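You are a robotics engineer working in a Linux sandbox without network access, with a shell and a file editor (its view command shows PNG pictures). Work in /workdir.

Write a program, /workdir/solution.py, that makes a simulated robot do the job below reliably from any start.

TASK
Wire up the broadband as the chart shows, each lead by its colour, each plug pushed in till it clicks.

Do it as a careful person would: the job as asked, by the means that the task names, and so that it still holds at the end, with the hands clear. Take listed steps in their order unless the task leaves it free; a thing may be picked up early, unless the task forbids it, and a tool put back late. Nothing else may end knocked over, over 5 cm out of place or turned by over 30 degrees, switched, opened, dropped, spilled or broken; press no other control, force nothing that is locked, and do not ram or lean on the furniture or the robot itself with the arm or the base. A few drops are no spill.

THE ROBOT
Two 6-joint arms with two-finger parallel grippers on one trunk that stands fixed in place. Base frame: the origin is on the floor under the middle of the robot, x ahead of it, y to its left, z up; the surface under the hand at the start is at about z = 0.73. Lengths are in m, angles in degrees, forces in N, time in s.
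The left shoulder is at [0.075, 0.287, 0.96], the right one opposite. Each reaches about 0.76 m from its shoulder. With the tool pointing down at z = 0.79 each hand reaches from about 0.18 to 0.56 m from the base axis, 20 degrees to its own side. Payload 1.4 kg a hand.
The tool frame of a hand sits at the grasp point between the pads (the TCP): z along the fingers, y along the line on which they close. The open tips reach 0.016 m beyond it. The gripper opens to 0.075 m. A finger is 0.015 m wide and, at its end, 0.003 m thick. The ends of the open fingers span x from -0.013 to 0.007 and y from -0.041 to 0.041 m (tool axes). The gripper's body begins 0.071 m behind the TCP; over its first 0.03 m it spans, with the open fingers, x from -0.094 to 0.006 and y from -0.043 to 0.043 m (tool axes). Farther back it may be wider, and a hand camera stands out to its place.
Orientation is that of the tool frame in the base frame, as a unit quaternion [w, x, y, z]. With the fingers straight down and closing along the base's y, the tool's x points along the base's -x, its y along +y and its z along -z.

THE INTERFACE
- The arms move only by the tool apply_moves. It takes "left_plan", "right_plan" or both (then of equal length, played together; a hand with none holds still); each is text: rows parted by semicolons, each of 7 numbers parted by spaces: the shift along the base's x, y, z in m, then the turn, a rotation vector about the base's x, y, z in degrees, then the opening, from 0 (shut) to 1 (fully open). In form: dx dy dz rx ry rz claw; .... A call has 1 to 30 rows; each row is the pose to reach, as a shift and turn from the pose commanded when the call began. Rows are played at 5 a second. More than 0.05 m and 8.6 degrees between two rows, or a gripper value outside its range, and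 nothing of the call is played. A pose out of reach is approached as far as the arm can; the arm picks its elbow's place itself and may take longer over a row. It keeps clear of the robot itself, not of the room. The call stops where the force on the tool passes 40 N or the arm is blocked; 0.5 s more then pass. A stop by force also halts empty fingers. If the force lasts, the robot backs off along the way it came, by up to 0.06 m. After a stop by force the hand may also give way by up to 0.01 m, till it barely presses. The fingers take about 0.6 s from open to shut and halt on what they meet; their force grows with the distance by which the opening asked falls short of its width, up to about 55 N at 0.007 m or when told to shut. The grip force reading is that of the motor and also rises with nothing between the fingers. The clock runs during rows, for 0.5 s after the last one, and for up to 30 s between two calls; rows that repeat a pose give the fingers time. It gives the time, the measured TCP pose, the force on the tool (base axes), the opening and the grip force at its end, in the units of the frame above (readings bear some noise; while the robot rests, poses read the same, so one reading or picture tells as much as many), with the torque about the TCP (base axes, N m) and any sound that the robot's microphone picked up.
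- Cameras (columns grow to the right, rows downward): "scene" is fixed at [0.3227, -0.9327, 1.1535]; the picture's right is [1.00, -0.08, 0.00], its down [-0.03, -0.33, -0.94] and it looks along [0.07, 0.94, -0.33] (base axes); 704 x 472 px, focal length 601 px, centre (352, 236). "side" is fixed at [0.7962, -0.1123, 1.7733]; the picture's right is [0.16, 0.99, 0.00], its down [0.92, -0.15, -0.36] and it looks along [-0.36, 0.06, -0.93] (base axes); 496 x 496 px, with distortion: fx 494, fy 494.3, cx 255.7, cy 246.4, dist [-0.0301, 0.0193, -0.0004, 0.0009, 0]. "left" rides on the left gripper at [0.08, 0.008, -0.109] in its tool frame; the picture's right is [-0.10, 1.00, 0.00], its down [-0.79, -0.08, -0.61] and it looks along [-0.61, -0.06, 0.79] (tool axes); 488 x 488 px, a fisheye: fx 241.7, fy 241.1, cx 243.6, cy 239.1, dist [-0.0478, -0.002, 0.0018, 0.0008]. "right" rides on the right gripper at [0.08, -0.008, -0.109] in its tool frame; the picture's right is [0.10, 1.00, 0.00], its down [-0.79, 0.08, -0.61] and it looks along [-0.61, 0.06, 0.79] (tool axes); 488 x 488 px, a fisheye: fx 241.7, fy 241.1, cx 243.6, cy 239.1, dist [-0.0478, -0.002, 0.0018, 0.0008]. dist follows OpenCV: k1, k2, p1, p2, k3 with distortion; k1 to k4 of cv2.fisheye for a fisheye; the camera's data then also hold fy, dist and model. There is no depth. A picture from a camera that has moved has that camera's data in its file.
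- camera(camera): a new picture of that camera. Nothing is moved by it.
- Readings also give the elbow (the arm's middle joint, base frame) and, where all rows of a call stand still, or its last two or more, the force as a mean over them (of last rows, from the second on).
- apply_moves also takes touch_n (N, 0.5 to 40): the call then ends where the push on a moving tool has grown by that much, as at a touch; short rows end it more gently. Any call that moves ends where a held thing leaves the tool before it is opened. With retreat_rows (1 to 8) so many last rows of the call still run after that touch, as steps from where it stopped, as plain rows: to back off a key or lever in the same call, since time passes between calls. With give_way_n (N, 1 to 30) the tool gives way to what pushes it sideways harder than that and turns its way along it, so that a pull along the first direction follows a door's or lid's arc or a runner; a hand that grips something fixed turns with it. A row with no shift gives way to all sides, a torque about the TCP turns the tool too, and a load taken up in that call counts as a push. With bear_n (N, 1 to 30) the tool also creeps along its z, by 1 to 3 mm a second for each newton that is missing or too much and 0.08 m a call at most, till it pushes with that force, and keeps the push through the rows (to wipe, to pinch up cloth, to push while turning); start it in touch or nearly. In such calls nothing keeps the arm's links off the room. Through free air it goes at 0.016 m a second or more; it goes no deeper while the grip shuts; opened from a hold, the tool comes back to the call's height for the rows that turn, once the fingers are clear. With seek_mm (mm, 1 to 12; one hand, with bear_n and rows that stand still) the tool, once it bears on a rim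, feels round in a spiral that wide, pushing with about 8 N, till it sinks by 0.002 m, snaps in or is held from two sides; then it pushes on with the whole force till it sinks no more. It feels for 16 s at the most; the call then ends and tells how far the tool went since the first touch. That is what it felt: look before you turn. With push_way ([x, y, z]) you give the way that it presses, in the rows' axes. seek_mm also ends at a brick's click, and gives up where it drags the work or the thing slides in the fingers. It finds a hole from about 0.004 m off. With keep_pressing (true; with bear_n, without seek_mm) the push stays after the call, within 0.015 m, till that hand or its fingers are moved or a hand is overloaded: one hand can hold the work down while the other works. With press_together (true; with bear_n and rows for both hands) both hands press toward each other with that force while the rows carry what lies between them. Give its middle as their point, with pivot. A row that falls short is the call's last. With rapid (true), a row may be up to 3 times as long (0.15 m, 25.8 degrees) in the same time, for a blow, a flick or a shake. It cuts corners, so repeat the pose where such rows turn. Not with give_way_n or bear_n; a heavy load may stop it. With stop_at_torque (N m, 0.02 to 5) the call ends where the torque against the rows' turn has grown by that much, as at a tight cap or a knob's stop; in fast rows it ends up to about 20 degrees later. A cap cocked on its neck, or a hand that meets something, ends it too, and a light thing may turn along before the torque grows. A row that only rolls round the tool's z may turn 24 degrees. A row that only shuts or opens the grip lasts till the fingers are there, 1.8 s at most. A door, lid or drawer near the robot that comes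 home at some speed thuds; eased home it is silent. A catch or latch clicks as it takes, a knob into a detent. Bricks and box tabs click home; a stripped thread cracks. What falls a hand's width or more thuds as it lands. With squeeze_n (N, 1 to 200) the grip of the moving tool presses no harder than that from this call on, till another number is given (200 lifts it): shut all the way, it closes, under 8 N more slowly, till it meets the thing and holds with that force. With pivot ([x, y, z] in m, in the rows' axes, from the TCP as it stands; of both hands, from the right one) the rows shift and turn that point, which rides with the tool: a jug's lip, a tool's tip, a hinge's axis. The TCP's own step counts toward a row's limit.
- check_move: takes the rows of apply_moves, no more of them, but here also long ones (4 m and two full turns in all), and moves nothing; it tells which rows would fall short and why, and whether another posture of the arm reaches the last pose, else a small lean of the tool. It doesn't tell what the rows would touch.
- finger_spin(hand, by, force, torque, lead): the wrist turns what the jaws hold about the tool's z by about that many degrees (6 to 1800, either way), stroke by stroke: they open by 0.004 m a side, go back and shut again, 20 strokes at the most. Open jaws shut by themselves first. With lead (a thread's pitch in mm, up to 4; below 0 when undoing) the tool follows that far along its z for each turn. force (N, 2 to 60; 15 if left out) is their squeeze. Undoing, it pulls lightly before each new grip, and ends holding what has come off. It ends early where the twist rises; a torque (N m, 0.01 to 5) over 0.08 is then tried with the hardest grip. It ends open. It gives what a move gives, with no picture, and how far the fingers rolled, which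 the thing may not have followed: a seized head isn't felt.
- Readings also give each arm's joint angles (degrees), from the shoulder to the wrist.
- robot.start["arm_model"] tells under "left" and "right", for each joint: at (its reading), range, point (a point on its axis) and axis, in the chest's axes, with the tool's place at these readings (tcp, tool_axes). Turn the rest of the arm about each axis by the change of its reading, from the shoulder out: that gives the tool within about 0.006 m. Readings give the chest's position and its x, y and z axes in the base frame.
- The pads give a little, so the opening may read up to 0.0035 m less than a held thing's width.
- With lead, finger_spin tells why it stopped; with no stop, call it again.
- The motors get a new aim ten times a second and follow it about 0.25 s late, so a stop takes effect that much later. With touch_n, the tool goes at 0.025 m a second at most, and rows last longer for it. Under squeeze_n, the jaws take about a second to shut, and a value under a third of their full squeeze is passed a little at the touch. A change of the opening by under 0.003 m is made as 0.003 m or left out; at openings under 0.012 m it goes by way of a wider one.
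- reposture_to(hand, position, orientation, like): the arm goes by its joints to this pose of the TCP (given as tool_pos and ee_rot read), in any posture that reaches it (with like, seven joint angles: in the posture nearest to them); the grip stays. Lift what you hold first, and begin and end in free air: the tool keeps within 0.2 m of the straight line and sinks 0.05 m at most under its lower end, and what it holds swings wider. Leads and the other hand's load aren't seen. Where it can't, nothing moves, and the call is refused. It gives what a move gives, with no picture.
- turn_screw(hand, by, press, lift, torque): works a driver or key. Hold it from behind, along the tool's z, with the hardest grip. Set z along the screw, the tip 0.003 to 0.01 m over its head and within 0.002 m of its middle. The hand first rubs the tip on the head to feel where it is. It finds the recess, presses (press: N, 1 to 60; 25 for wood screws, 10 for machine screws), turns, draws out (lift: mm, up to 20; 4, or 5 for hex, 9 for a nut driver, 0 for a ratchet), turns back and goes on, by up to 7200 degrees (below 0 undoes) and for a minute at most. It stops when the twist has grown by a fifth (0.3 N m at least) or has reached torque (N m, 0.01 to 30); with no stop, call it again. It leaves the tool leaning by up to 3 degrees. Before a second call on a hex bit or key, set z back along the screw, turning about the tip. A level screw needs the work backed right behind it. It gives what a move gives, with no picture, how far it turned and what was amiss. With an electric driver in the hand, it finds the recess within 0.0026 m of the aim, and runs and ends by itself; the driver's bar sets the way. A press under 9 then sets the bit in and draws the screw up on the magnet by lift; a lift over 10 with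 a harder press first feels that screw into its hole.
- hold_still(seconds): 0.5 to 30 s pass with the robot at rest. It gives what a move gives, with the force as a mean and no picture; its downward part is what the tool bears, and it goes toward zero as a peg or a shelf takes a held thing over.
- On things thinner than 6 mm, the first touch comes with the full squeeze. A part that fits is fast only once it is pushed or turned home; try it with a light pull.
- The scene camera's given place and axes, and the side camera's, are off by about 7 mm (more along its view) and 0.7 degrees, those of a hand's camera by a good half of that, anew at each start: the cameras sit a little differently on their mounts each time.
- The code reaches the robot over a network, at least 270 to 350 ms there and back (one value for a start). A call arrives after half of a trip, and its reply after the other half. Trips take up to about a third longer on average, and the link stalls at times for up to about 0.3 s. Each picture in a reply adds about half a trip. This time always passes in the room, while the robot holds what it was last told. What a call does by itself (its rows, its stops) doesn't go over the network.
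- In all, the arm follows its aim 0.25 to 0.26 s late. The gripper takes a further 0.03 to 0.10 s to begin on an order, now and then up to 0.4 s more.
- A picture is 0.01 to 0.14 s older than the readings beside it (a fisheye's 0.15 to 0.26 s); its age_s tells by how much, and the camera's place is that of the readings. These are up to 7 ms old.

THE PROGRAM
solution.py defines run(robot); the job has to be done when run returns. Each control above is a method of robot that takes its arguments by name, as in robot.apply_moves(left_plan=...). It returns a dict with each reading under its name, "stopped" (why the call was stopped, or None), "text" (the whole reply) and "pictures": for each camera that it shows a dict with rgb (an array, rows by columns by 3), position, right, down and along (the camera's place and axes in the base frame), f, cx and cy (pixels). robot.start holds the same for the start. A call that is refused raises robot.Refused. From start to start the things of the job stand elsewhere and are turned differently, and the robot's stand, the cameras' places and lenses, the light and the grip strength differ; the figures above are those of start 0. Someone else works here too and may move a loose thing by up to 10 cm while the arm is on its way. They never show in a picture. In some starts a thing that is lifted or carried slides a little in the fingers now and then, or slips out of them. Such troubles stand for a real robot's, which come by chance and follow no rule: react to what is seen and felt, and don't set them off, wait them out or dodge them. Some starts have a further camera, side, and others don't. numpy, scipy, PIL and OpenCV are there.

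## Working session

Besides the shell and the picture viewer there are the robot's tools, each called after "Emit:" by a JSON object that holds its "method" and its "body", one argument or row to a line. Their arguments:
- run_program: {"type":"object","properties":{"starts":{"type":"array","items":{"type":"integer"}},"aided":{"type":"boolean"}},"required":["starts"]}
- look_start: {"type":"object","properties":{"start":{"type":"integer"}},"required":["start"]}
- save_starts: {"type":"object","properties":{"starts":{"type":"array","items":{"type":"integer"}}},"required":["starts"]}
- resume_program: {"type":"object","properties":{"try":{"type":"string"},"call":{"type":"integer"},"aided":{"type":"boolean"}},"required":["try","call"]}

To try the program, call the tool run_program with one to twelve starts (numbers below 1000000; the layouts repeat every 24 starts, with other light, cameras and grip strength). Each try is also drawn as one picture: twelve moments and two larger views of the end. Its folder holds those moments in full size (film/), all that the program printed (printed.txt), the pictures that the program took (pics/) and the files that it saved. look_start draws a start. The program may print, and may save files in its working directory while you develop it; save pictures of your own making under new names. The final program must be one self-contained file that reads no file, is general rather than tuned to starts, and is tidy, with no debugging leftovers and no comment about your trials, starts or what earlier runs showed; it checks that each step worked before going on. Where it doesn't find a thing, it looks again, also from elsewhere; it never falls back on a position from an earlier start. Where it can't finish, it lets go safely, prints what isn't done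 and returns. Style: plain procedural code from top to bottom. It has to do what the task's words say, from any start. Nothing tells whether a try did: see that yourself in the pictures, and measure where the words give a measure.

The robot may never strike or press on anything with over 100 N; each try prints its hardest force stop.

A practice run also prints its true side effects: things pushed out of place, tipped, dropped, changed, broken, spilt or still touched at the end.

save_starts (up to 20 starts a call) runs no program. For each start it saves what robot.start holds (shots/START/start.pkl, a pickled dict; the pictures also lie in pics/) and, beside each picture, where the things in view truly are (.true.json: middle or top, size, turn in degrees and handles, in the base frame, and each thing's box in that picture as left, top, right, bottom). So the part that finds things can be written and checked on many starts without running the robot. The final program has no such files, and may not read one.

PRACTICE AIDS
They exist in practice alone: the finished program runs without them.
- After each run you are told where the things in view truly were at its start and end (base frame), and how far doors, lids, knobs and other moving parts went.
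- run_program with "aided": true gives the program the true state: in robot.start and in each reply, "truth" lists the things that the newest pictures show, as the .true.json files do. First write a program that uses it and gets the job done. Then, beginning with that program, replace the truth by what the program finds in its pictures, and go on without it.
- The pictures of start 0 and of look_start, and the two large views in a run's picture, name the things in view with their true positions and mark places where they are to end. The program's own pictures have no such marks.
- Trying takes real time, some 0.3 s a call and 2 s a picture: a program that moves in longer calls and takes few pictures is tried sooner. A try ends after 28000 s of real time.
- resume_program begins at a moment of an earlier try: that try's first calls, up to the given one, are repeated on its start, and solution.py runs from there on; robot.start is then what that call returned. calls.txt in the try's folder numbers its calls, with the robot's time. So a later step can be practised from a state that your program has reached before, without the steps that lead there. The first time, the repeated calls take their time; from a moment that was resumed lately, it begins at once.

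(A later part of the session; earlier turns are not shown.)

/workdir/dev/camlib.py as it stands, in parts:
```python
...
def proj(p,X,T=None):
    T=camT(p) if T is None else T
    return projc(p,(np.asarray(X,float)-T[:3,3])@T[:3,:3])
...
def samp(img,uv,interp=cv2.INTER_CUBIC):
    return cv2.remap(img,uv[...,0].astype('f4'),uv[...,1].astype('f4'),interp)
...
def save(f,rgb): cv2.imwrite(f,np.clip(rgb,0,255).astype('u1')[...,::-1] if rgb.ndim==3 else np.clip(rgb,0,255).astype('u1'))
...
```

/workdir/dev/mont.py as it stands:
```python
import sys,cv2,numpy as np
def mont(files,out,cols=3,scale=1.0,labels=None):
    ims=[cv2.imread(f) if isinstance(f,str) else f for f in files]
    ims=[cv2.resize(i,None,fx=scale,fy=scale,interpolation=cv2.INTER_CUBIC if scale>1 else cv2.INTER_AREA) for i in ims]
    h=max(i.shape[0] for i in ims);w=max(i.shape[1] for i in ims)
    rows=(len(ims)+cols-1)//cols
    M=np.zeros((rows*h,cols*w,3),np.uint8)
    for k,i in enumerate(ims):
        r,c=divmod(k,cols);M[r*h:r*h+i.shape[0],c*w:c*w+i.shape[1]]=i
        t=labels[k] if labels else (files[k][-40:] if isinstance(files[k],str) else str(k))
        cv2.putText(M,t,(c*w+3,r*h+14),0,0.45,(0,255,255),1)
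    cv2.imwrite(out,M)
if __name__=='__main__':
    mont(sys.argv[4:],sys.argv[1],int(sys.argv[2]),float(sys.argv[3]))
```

View /workdir/view/a.png

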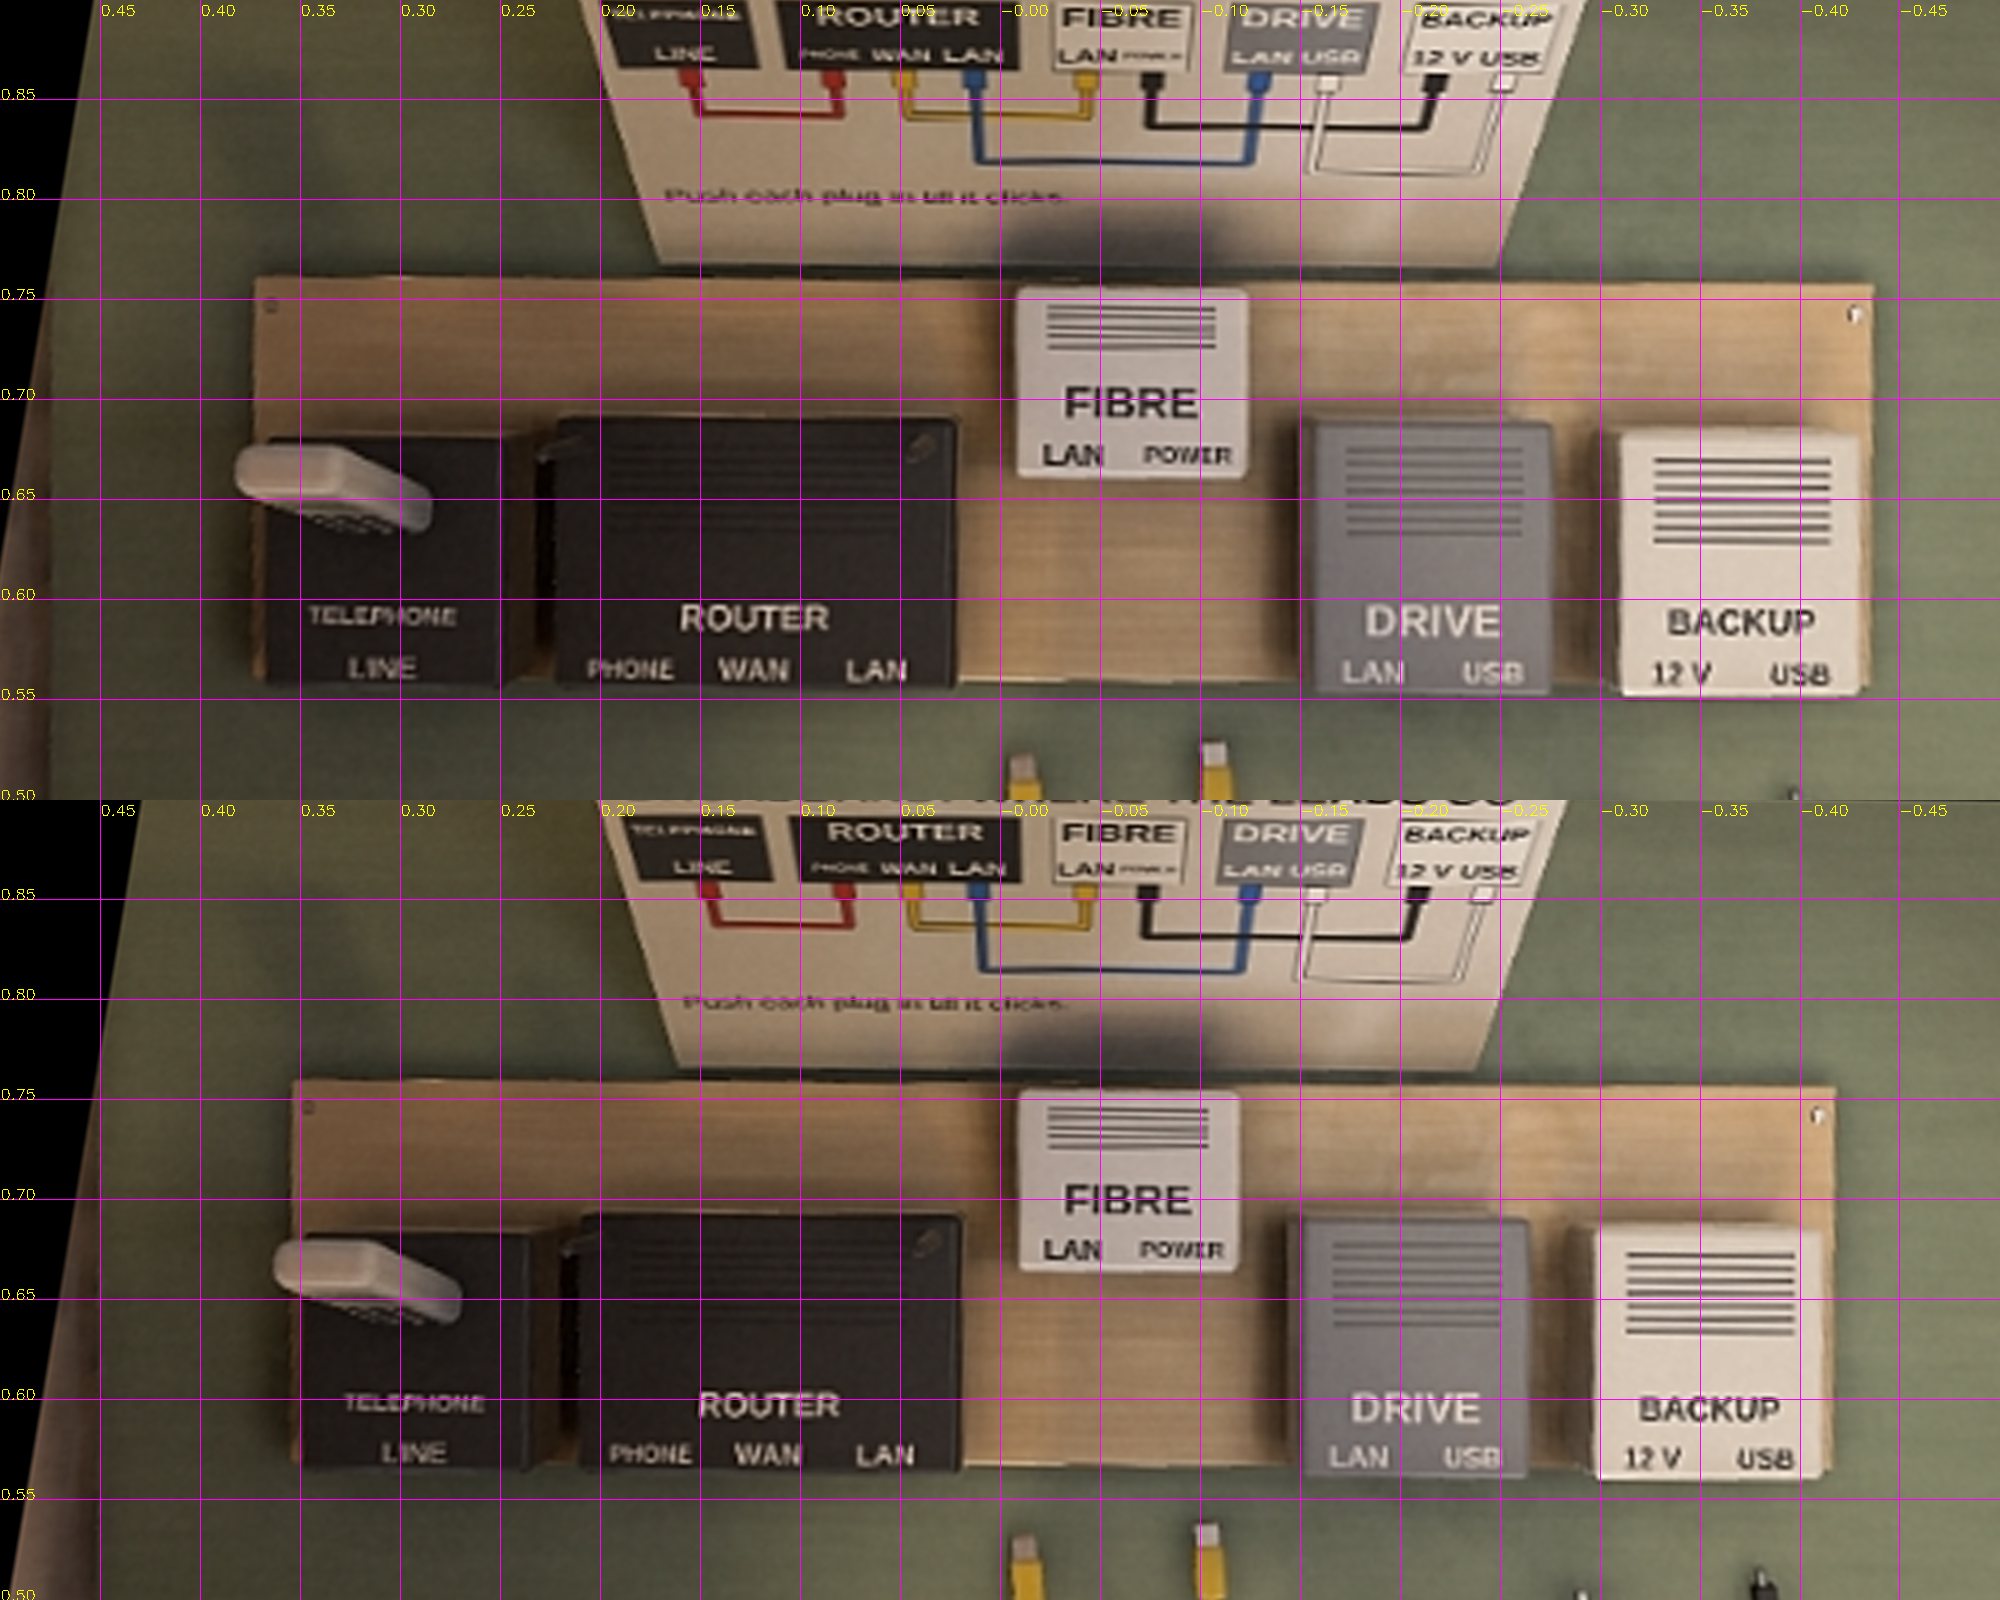

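```bash
cd /workdir; cat > dev/base0.py <<'E'
import numpy as np, pickle, time, os
from scipy.spatial.transform import Rotation as Rot
np.set_printoptions(precision=4,suppress=True,linewidth=200)
def tool_rot(pitch, yaw=0.0, roll=0.0):
    return Rot.from_euler('ZXY', [yaw, roll, -pitch], degrees=True).as_matrix() @ np.diag([-1.0, 1.0, -1.0])
def pose(r, hand):
    w, x, y, z = r[hand + '_ee_rot']
    return np.array(r[hand + '_tool_pos']), Rot.from_quat([x, y, z, w]).as_matrix()
def plan(dp, dr, g, step=0.03):
    n = int(max(2, np.ceil(np.linalg.norm(dp) / step), np.ceil(np.linalg.norm(dr) / 6)))
    return ';'.join(' '.join('%.5f' % v for v in [*(dp * k / n), *(dr * k / n), g]) for k in list(range(1, n + 1)) + [n])
class S: pass
def init(robot):
    S.robot=robot;S.r=robot.start;S.cmd={h: pose(S.r, h) for h in ('left', 'right')};S.log=[];S.g={h:S.r[h+'_grip_width']/0.075 for h in S.cmd}
def go(h, p, R=None, g=None, step=0.03, **k):
    p = np.array(p,float);R=S.cmd[h][1] if R is None else R
    g=min(1,S.g[h]) if g is None else g
    S.g[h]=g
    pl = plan(p - S.cmd[h][0], Rot.from_matrix(R @ S.cmd[h][1].T).as_rotvec(degrees=True), g, step)
    S.r = S.robot.apply_moves(**{h + '_plan': pl},**k)
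    S.cmd[h] = (p, R)
    q,Q=pose(S.r,h)
    print(h,'cmd',p,'err',(q-p)*1000,Rot.from_matrix(Q@R.T).as_rotvec(degrees=True).round(1),'F',S.r[h+'_contact_force'],'w',S.r[h+'_grip_width'],S.r[h+'_grip_force'],S.r['stopped'],{k:v for k,v in S.r.items() if 'sound' in k})
    return S.r
def shot(c,tag=''):
    r=S.robot.camera(camera=c)
    S.log.append(dict(cam=c,tag=tag,pic=r['pictures'][c],truth=r.get('truth'),r={k:v for k,v in S.r.items() if k not in('pictures','truth')}))
    return r
def dump(): pickle.dump(S.log, open('log.pkl', 'wb'))
E
cat dev/base0.py > solution.py; cat >> solution.py <<'E'
def run(robot):
    init(robot)
    go('left',[0.30,0.3,0.98],tool_rot(10),1)
    go('right',[0.30,-0.35,0.98],tool_rot(10),1)
    for h,ys in (('left',[0.29,0.2,0.11,0.0,-0.06]),('right',[-0.42,-0.34,-0.25,-0.17,-0.06,0.05])):
        for y in ys:
            for (x,z,p,yaw) in ((0.42,0.90,30,0),(0.46,0.83,35,12),(0.52,0.79,40,0),(0.51,0.80,35,-20),(0.52,0.82,25,20)):
                go(h,[x,y,z],tool_rot(p,yaw));shot(h)
            if y==-0.06:
                go(h,[0.58,y,0.85],tool_rot(40,0));shot(h)
                go(h,[0.62,y,0.81],tool_rot(45,0));shot(h)
                go(h,[0.5,y,0.85],tool_rot(40,0))
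            go(h,[0.48,y,0.93],tool_rot(55,0));shot(h)
        go(h,[0.30,ys[0],0.98],tool_rot(10),1)
    dump()
E
```

```text
(no output)
```

Emit:
{"method": "run_program", "body": {
  "starts": [4],
  "aided": true
}}

```text
start 4: the program ran to its end; ended at 187 s after 146 calls; force stops 0; side effects: none; picture: runs/005_start4/film.png
truly, at the start (base frame, m): yellow lead middle [0.378, -0.071, 0.734]; yellow plug middle [0.493, -0.012, 0.736], turned -85.0 degrees; yellow plug middle [0.501, -0.108, 0.736], turned -85.0 degrees; blue lead middle [0.274, -0.025, 0.732]; blue plug middle [0.378, 0.057, 0.736], turned -73.0 degrees; blue plug middle [0.406, -0.035, 0.736], turned -73.0 degrees; black lead middle [0.354, -0.369, 0.732]; black plug middle [0.468, -0.306, 0.736], turned -83.0 degrees; black plug middle [0.48, -0.402, 0.736], turned -83.0 degrees; red lead middle [0.306, 0.229, 0.732]; red plug middle [0.435, 0.257, 0.736], turned -99.0 degrees; red plug middle [0.42, 0.162, 0.736], turned -99.0 degrees; white lead middle [0.314, -0.154, 0.732]; white plug middle [0.436, -0.107, 0.735], turned -91.0 degrees; white plug middle [0.433, -0.203, 0.734], turned -91.0 degrees
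truly, at the end (base frame, m): yellow lead middle [0.378, -0.071, 0.734]; yellow plug middle [0.493, -0.012, 0.736], turned -85.0 degrees; yellow plug middle [0.501, -0.108, 0.736], turned -85.0 degrees; blue lead middle [0.274, -0.025, 0.732]; blue plug middle [0.378, 0.057, 0.736], turned -73.0 degrees; blue plug middle [0.406, -0.035, 0.736], turned -73.0 degrees; black lead middle [0.354, -0.369, 0.732]; black plug middle [0.468, -0.306, 0.736], turned -83.0 degrees; black plug middle [0.48, -0.402, 0.736], turned -83.0 degrees; red lead middle [0.306, 0.229, 0.732]; red plug middle [0.435, 0.257, 0.736], turned -99.0 degrees; red plug middle [0.42, 0.162, 0.736], turned -99.0 degrees; white lead middle [0.314, -0.154, 0.732]; white plug middle [0.436, -0.107, 0.735], turned -91.0 degrees; white plug middle [0.433, -0.203, 0.734], turned -91.0 degrees; thumb nut middle [0.33, -0.6, 0.741], turned -90.0 degrees
 1.1] [-0.1 -0.  -0.1] F [-6.3, 0.4, 0.1] w 0.075 0.2 None {}
right cmd [ 0.48 -0.25  0.93] err [ 0.7 -1.   0.3] [-0.2  0.4 -0.1] F [1.7, 0.5, 0.6] w 0.075 0.1 None {}
right cmd [ 0.42 -0.17  0.9 ] err [-0.4 -0.9 -0.3] [-0.1 -0.2  0.2] F [-1.5, -0.6, 1.1] w 0.075 0.0 None {}
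right cmd [ 0.46 -0.17  0.83] err [-0.4 -0.3  0.4] [ 0.   0.  -0.3] F [-0.3, 0.5, -1.0] w 0.075 0.1 None {}
right cmd [ 0.52 -0.17  0.79] err [-1.3  0.9  1.8] [ 0.1 -0.1  0.4] F [-1.4, -0.5, 0.6] w 0.075 0.1 None {}
right cmd [ 0.51 -0.17  0.8 ] err [-0.1 -0.6  1.4] [ 0.3 -0.   0. ] F [-1.2, -0.7, -0.5] w 0.075 0.1 None {}
right cmd [ 0.52 -0.17  0.82] err [-0.4  0.2  2.2] [-0.2 -0.3 -0.1] F [-1.9, 0.0, 0.6] w 0.075 0.1 None {}
right cmd [ 0.48 -0.17  0.93] err [-1.2 -1.  -2. ] [-0.3  0.2  0.3] F [2.5, 0.3, -0.9] w 0.075 0.0 None {}
right cmd [ 0.42 -0.06  0.9 ] err [ 0.2 -0.4  1.2] [-0.  -0.3  0.1] F [-1.5, -1.9, -0.3] w 0.075 0.0 None {}
right cmd [ 0.46 -0.06  0.83] err [1.1 1.4 4.9] [ 0.2 -0.3 -0.2] F [4.2, 3.1, -0.1] w 0.075 0.0 None {}
right cmd [ 0.52 -0.06  0.79] err [-1.3  2.   3.3] [0.2 0.  0.2] F [-1.9, -1.0, 0.6] w 0.075 0.0 None {}
right cmd [ 0.51 -0.06  0.8 ] err [-0.6 -0.9  1.9] [ 0.2 -0.1  0.2] F [-0.8, -0.6, -0.7] w 0.075 0.1 None {}
right cmd [ 0.52 -0.06  0.82] err [-1.1  0.1  1.1] [ 0.2 -0.3 -0. ] F [-1.1, -1.4, -0.5] w 0.075 0.2 None {}
right cmd [ 0.58 -0.06  0.85] err [ 0.  -1.9  1.7] [-0.1  0.   0.3] F [-4.8, -2.9, 0.8] w 0.075 0.0 None {}
right cmd [ 0.62 -0.06  0.81] err [-0.8  1.5 -0.4] [ 0. -0.  0.] F [4.9, 2.5, -1.0] w 0.075 0.1 None {}
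right cmd [ 0.5  -0.06  0.85] err [ 1.1 -2.  -1.6] [-0.2  0.1 -0.2] F [0.0, 0.7, -0.7] w 0.075 0.1 None {}
right cmd [ 0.48 -0.06  0.93] err [-3.  -0.3 -2.3] [ 0.   0.5 -0.3] F [1.6, 1.1, 0.1] w 0.075 0.1 None {}
right cmd [0.42 0.05 0.9 ] err [-0.7 -1.3  3.6] [-0.3 -0.  -0.2] F [-1.0, -1.9, -0.3] w 0.075 0.1 None {}
right cmd [0.46 0.05 0.83] err [2.4 1.4 2.1] [ 0.1 -0.2 -0.3] F [-1.6, -0.9, 0.2] w 0.075 0.1 None {}
right cmd [0.52 0.05 0.79] err [-2.1  3.2  2.1] [0.2 0.  0.3] F [-1.3, -2.2, 1.0] w 0.075 0.0 None {}
right cmd [0.51 0.05 0.8 ] err [ 0.5 -0.5  2.2] [ 0.2 -0.1  0.2] F [1.8, 1.7, 0.5] w 0.075 0.0 None {}
right cmd [0.52 0.05 0.82] err [1.1 0.9 4.3] [ 0.1 -0.7 -0.3] F [6.3, 6.6, 0.4] w 0.075 0.0 None {}
right cmd [0.48 0.05 0.93] err [ 0.8  0.3 -4.6] [-0.4  0.5  0.2] F [0.9, 1.2, 1.4] w 0.075 0.1 None {}
right cmd [ 0.3  -0.42  0.98] err [ 0.7  1.8 -2.2] [-0.2 -0.2  0.2] F [-0.5, 0.3, -1.7] w 0.075 0.1 None {}
```

```bash
cd /workdir; python - <<'E'
import sys;sys.path.insert(0,'dev')
from camlib import *
from mont import mont
L=pickle.load(open('runs/005_start4/log.pkl','rb'))
print(len(L))
def front(p,x,y0,y1,z0,z1,res,T=None):
    ys=np.arange(y1,y0,-res);zs=np.arange(z1,z0,-res)
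    X=np.stack(np.broadcast_arrays(x,ys[None,:],zs[:,None]),-1)
    return samp(p['rgb'],proj(p,X,T))
ims=[];lab=[]
for i in [2,3,5,8,9,14,15,20,26,29,30,34,35,40,41,46,47,52,58,62]:
    e=L[i];y=e['r'][e['cam']+'_tool_pos'][1]
    im=front(e['pic'],0.665 if e['r'][e['cam']+'_tool_pos'][0]>0.56 else 0.565,y-0.12,y+0.12,0.71,0.83,0.0005)
    ims.append((255*(im[...,::-1]/255.)**0.6).astype('u1'));lab.append(f"{i} {e['r'][e['cam']+'_tool_pos']}")
mont(ims,'view/a.png',4,1,lab)
E
```

```text
70
```

View /workdir/view/a.png

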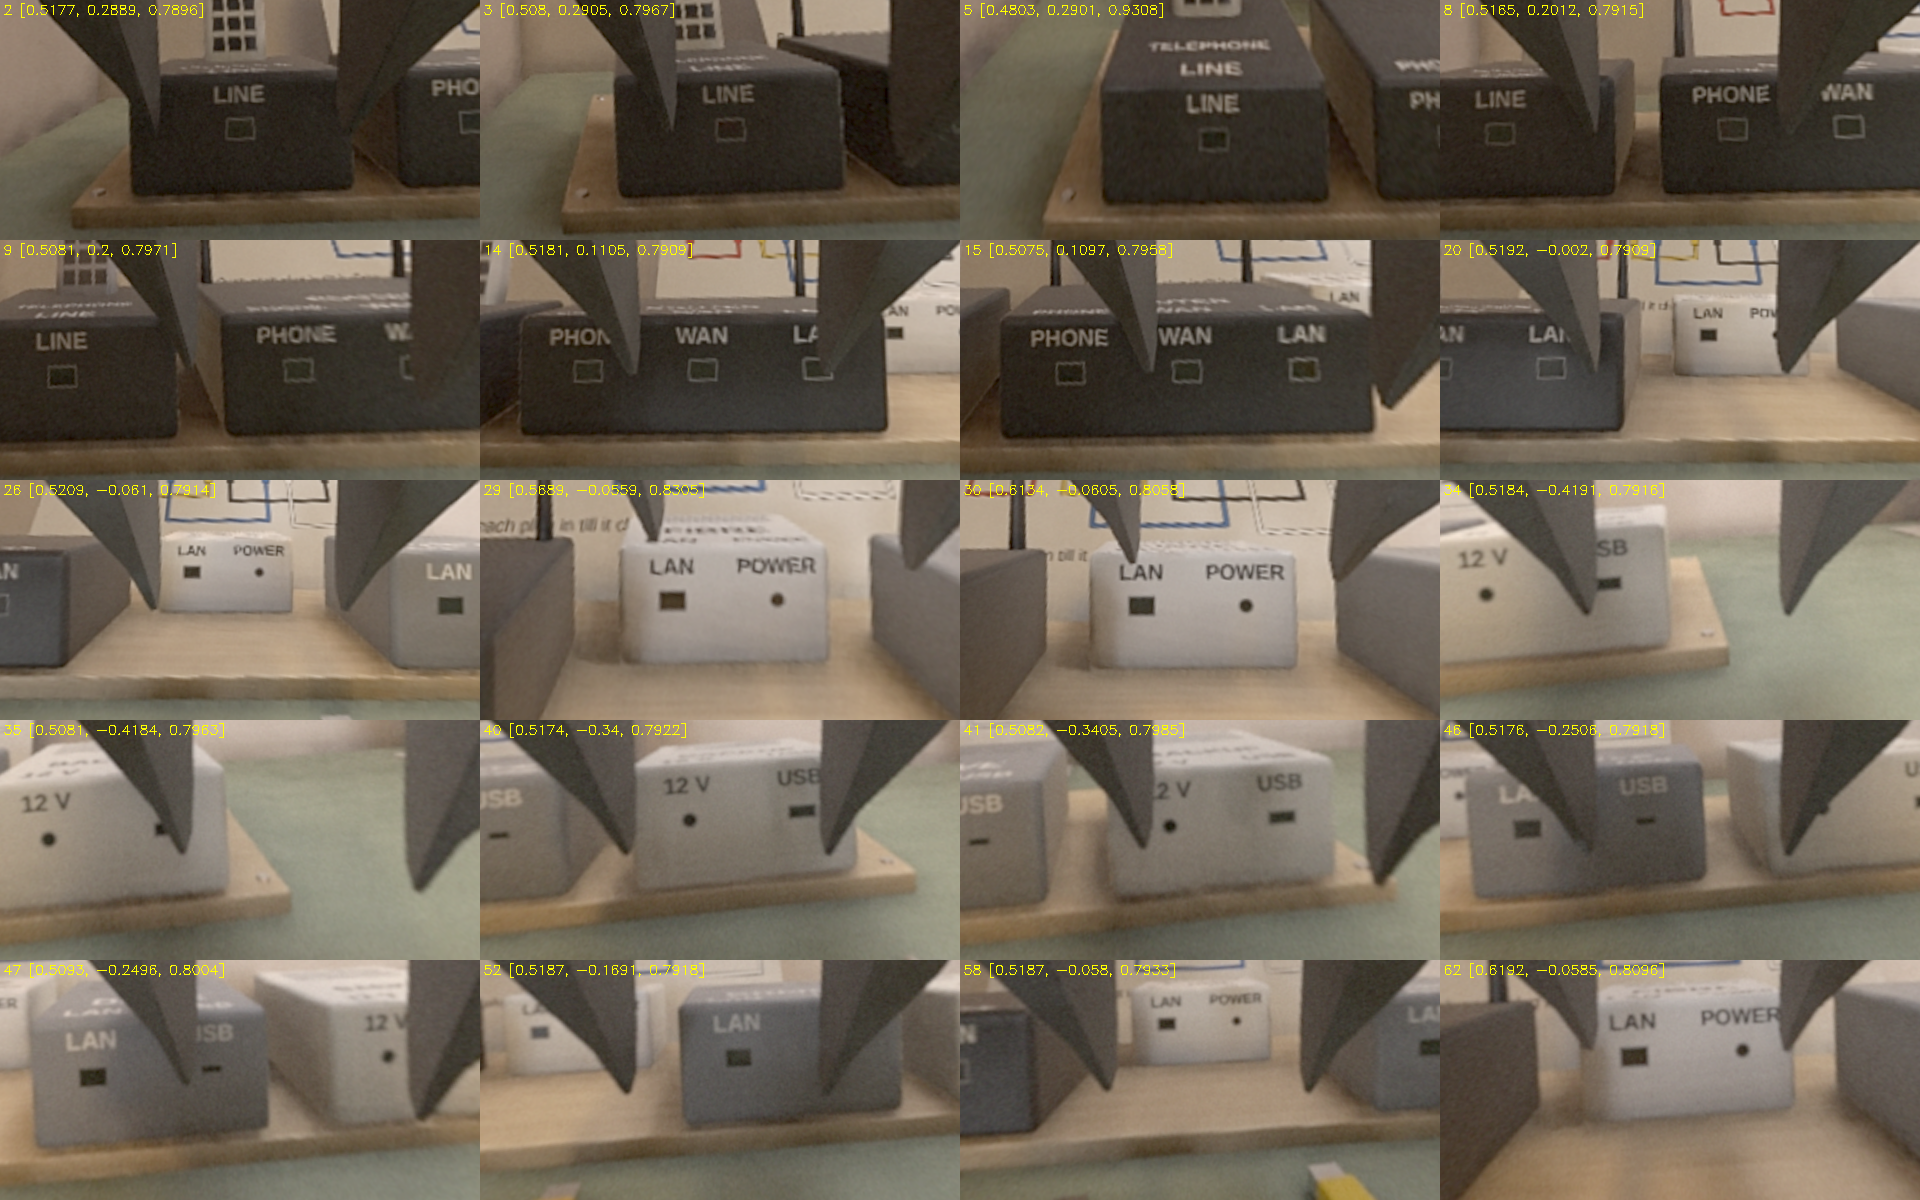

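```bash
cd /workdir; grep -n "cmd \[ 0.58\|cmd \[ 0.62" runs/005_start4/printed.txt; cat > dev/g1.py <<'E'
import sys;sys.path.insert(0,'dev')
from camlib import *
from mont import mont
st=pickle.load(open('shots/10/start.pkl','rb'))
im=st['pictures']['right']['rgb'];im=(255*(im/255.)**0.6)
im=cv2.resize(im[170:488,50:440],None,fx=4,fy=4,interpolation=cv2.INTER_CUBIC)
for u in range(60,440,20): cv2.putText(im,str(u),(int((u-50+.5)*4),12),0,0.4,(255,255,0));cv2.line(im,(int((u-50+.5)*4),0),(int((u-50+.5)*4),20),(255,255,0))
for v in range(180,488,20): cv2.putText(im,str(v),(0,int((v-170+.5)*4)),0,0.4,(255,255,0));cv2.line(im,(0,int((v-170+.5)*4)),(30,int((v-170+.5)*4)),(255,255,0))
save('view/a.png',im)
E
python dev/g1.py
cat dev/base0.py > solution.py; cat >> solution.py <<'E'
def run(robot):
    init(robot)
    go('left',[0.36,0.2,0.93],tool_rot(10),1)
    go('right',[0.36,-0.25,0.93],tool_rot(10),1)
    for h,s in (('left',1),('right',-1)):
        for g in (1,0.6,0.2,0):
            go(h,[0.33,s*0.2-0.03,0.82],tool_rot(0),g);go(h,[0.33,s*0.2-0.03,0.82]);shot(h,'grip')
        go(h,[0.42,s*0.15-0.03,0.90],tool_rot(30),1);shot(h,'far')
        for y in ([0.27,0.12,-0.02] if s>0 else [-0.35,-0.2,-0.06]):
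            go(h,[0.45,y,0.86],tool_rot(33),0.5);shot(h,'mid')
            go(h,[0.48,y,0.79],tool_rot(33),0.2);shot(h,'near')
        go(h,[0.36,s*0.25,0.93],tool_rot(10),1)
    go('left',[0.40,0.05,0.90],tool_rot(0),0.2)
    go('right',[0.40,-0.08,0.88],tool_rot(55,80),1);shot('right','other')
    dump()
E
```

```text
32:left cmd [ 0.58 -0.06  0.85] err [-11.1   4.1 -19.5] [  3.   -1.1 -11.4] F [-0.4, -0.8, -1.3] w 0.075 0.0 None {}
33:left cmd [ 0.62 -0.06  0.81] err [-6.6 -0.5 -4.2] [  2.5  -2.8 -11.1] F [-4.2, 2.4, 1.6] w 0.075 0.0 None {}
66:right cmd [ 0.58 -0.06  0.85] err [ 0.  -1.9  1.7] [-0.1  0.   0.3] F [-4.8, -2.9, 0.8] w 0.075 0.0 None {}
67:right cmd [ 0.62 -0.06  0.81] err [-0.8  1.5 -0.4] [ 0. -0.  0.] F [4.9, 2.5, -1.0] w 0.075 0.1 None {}
```

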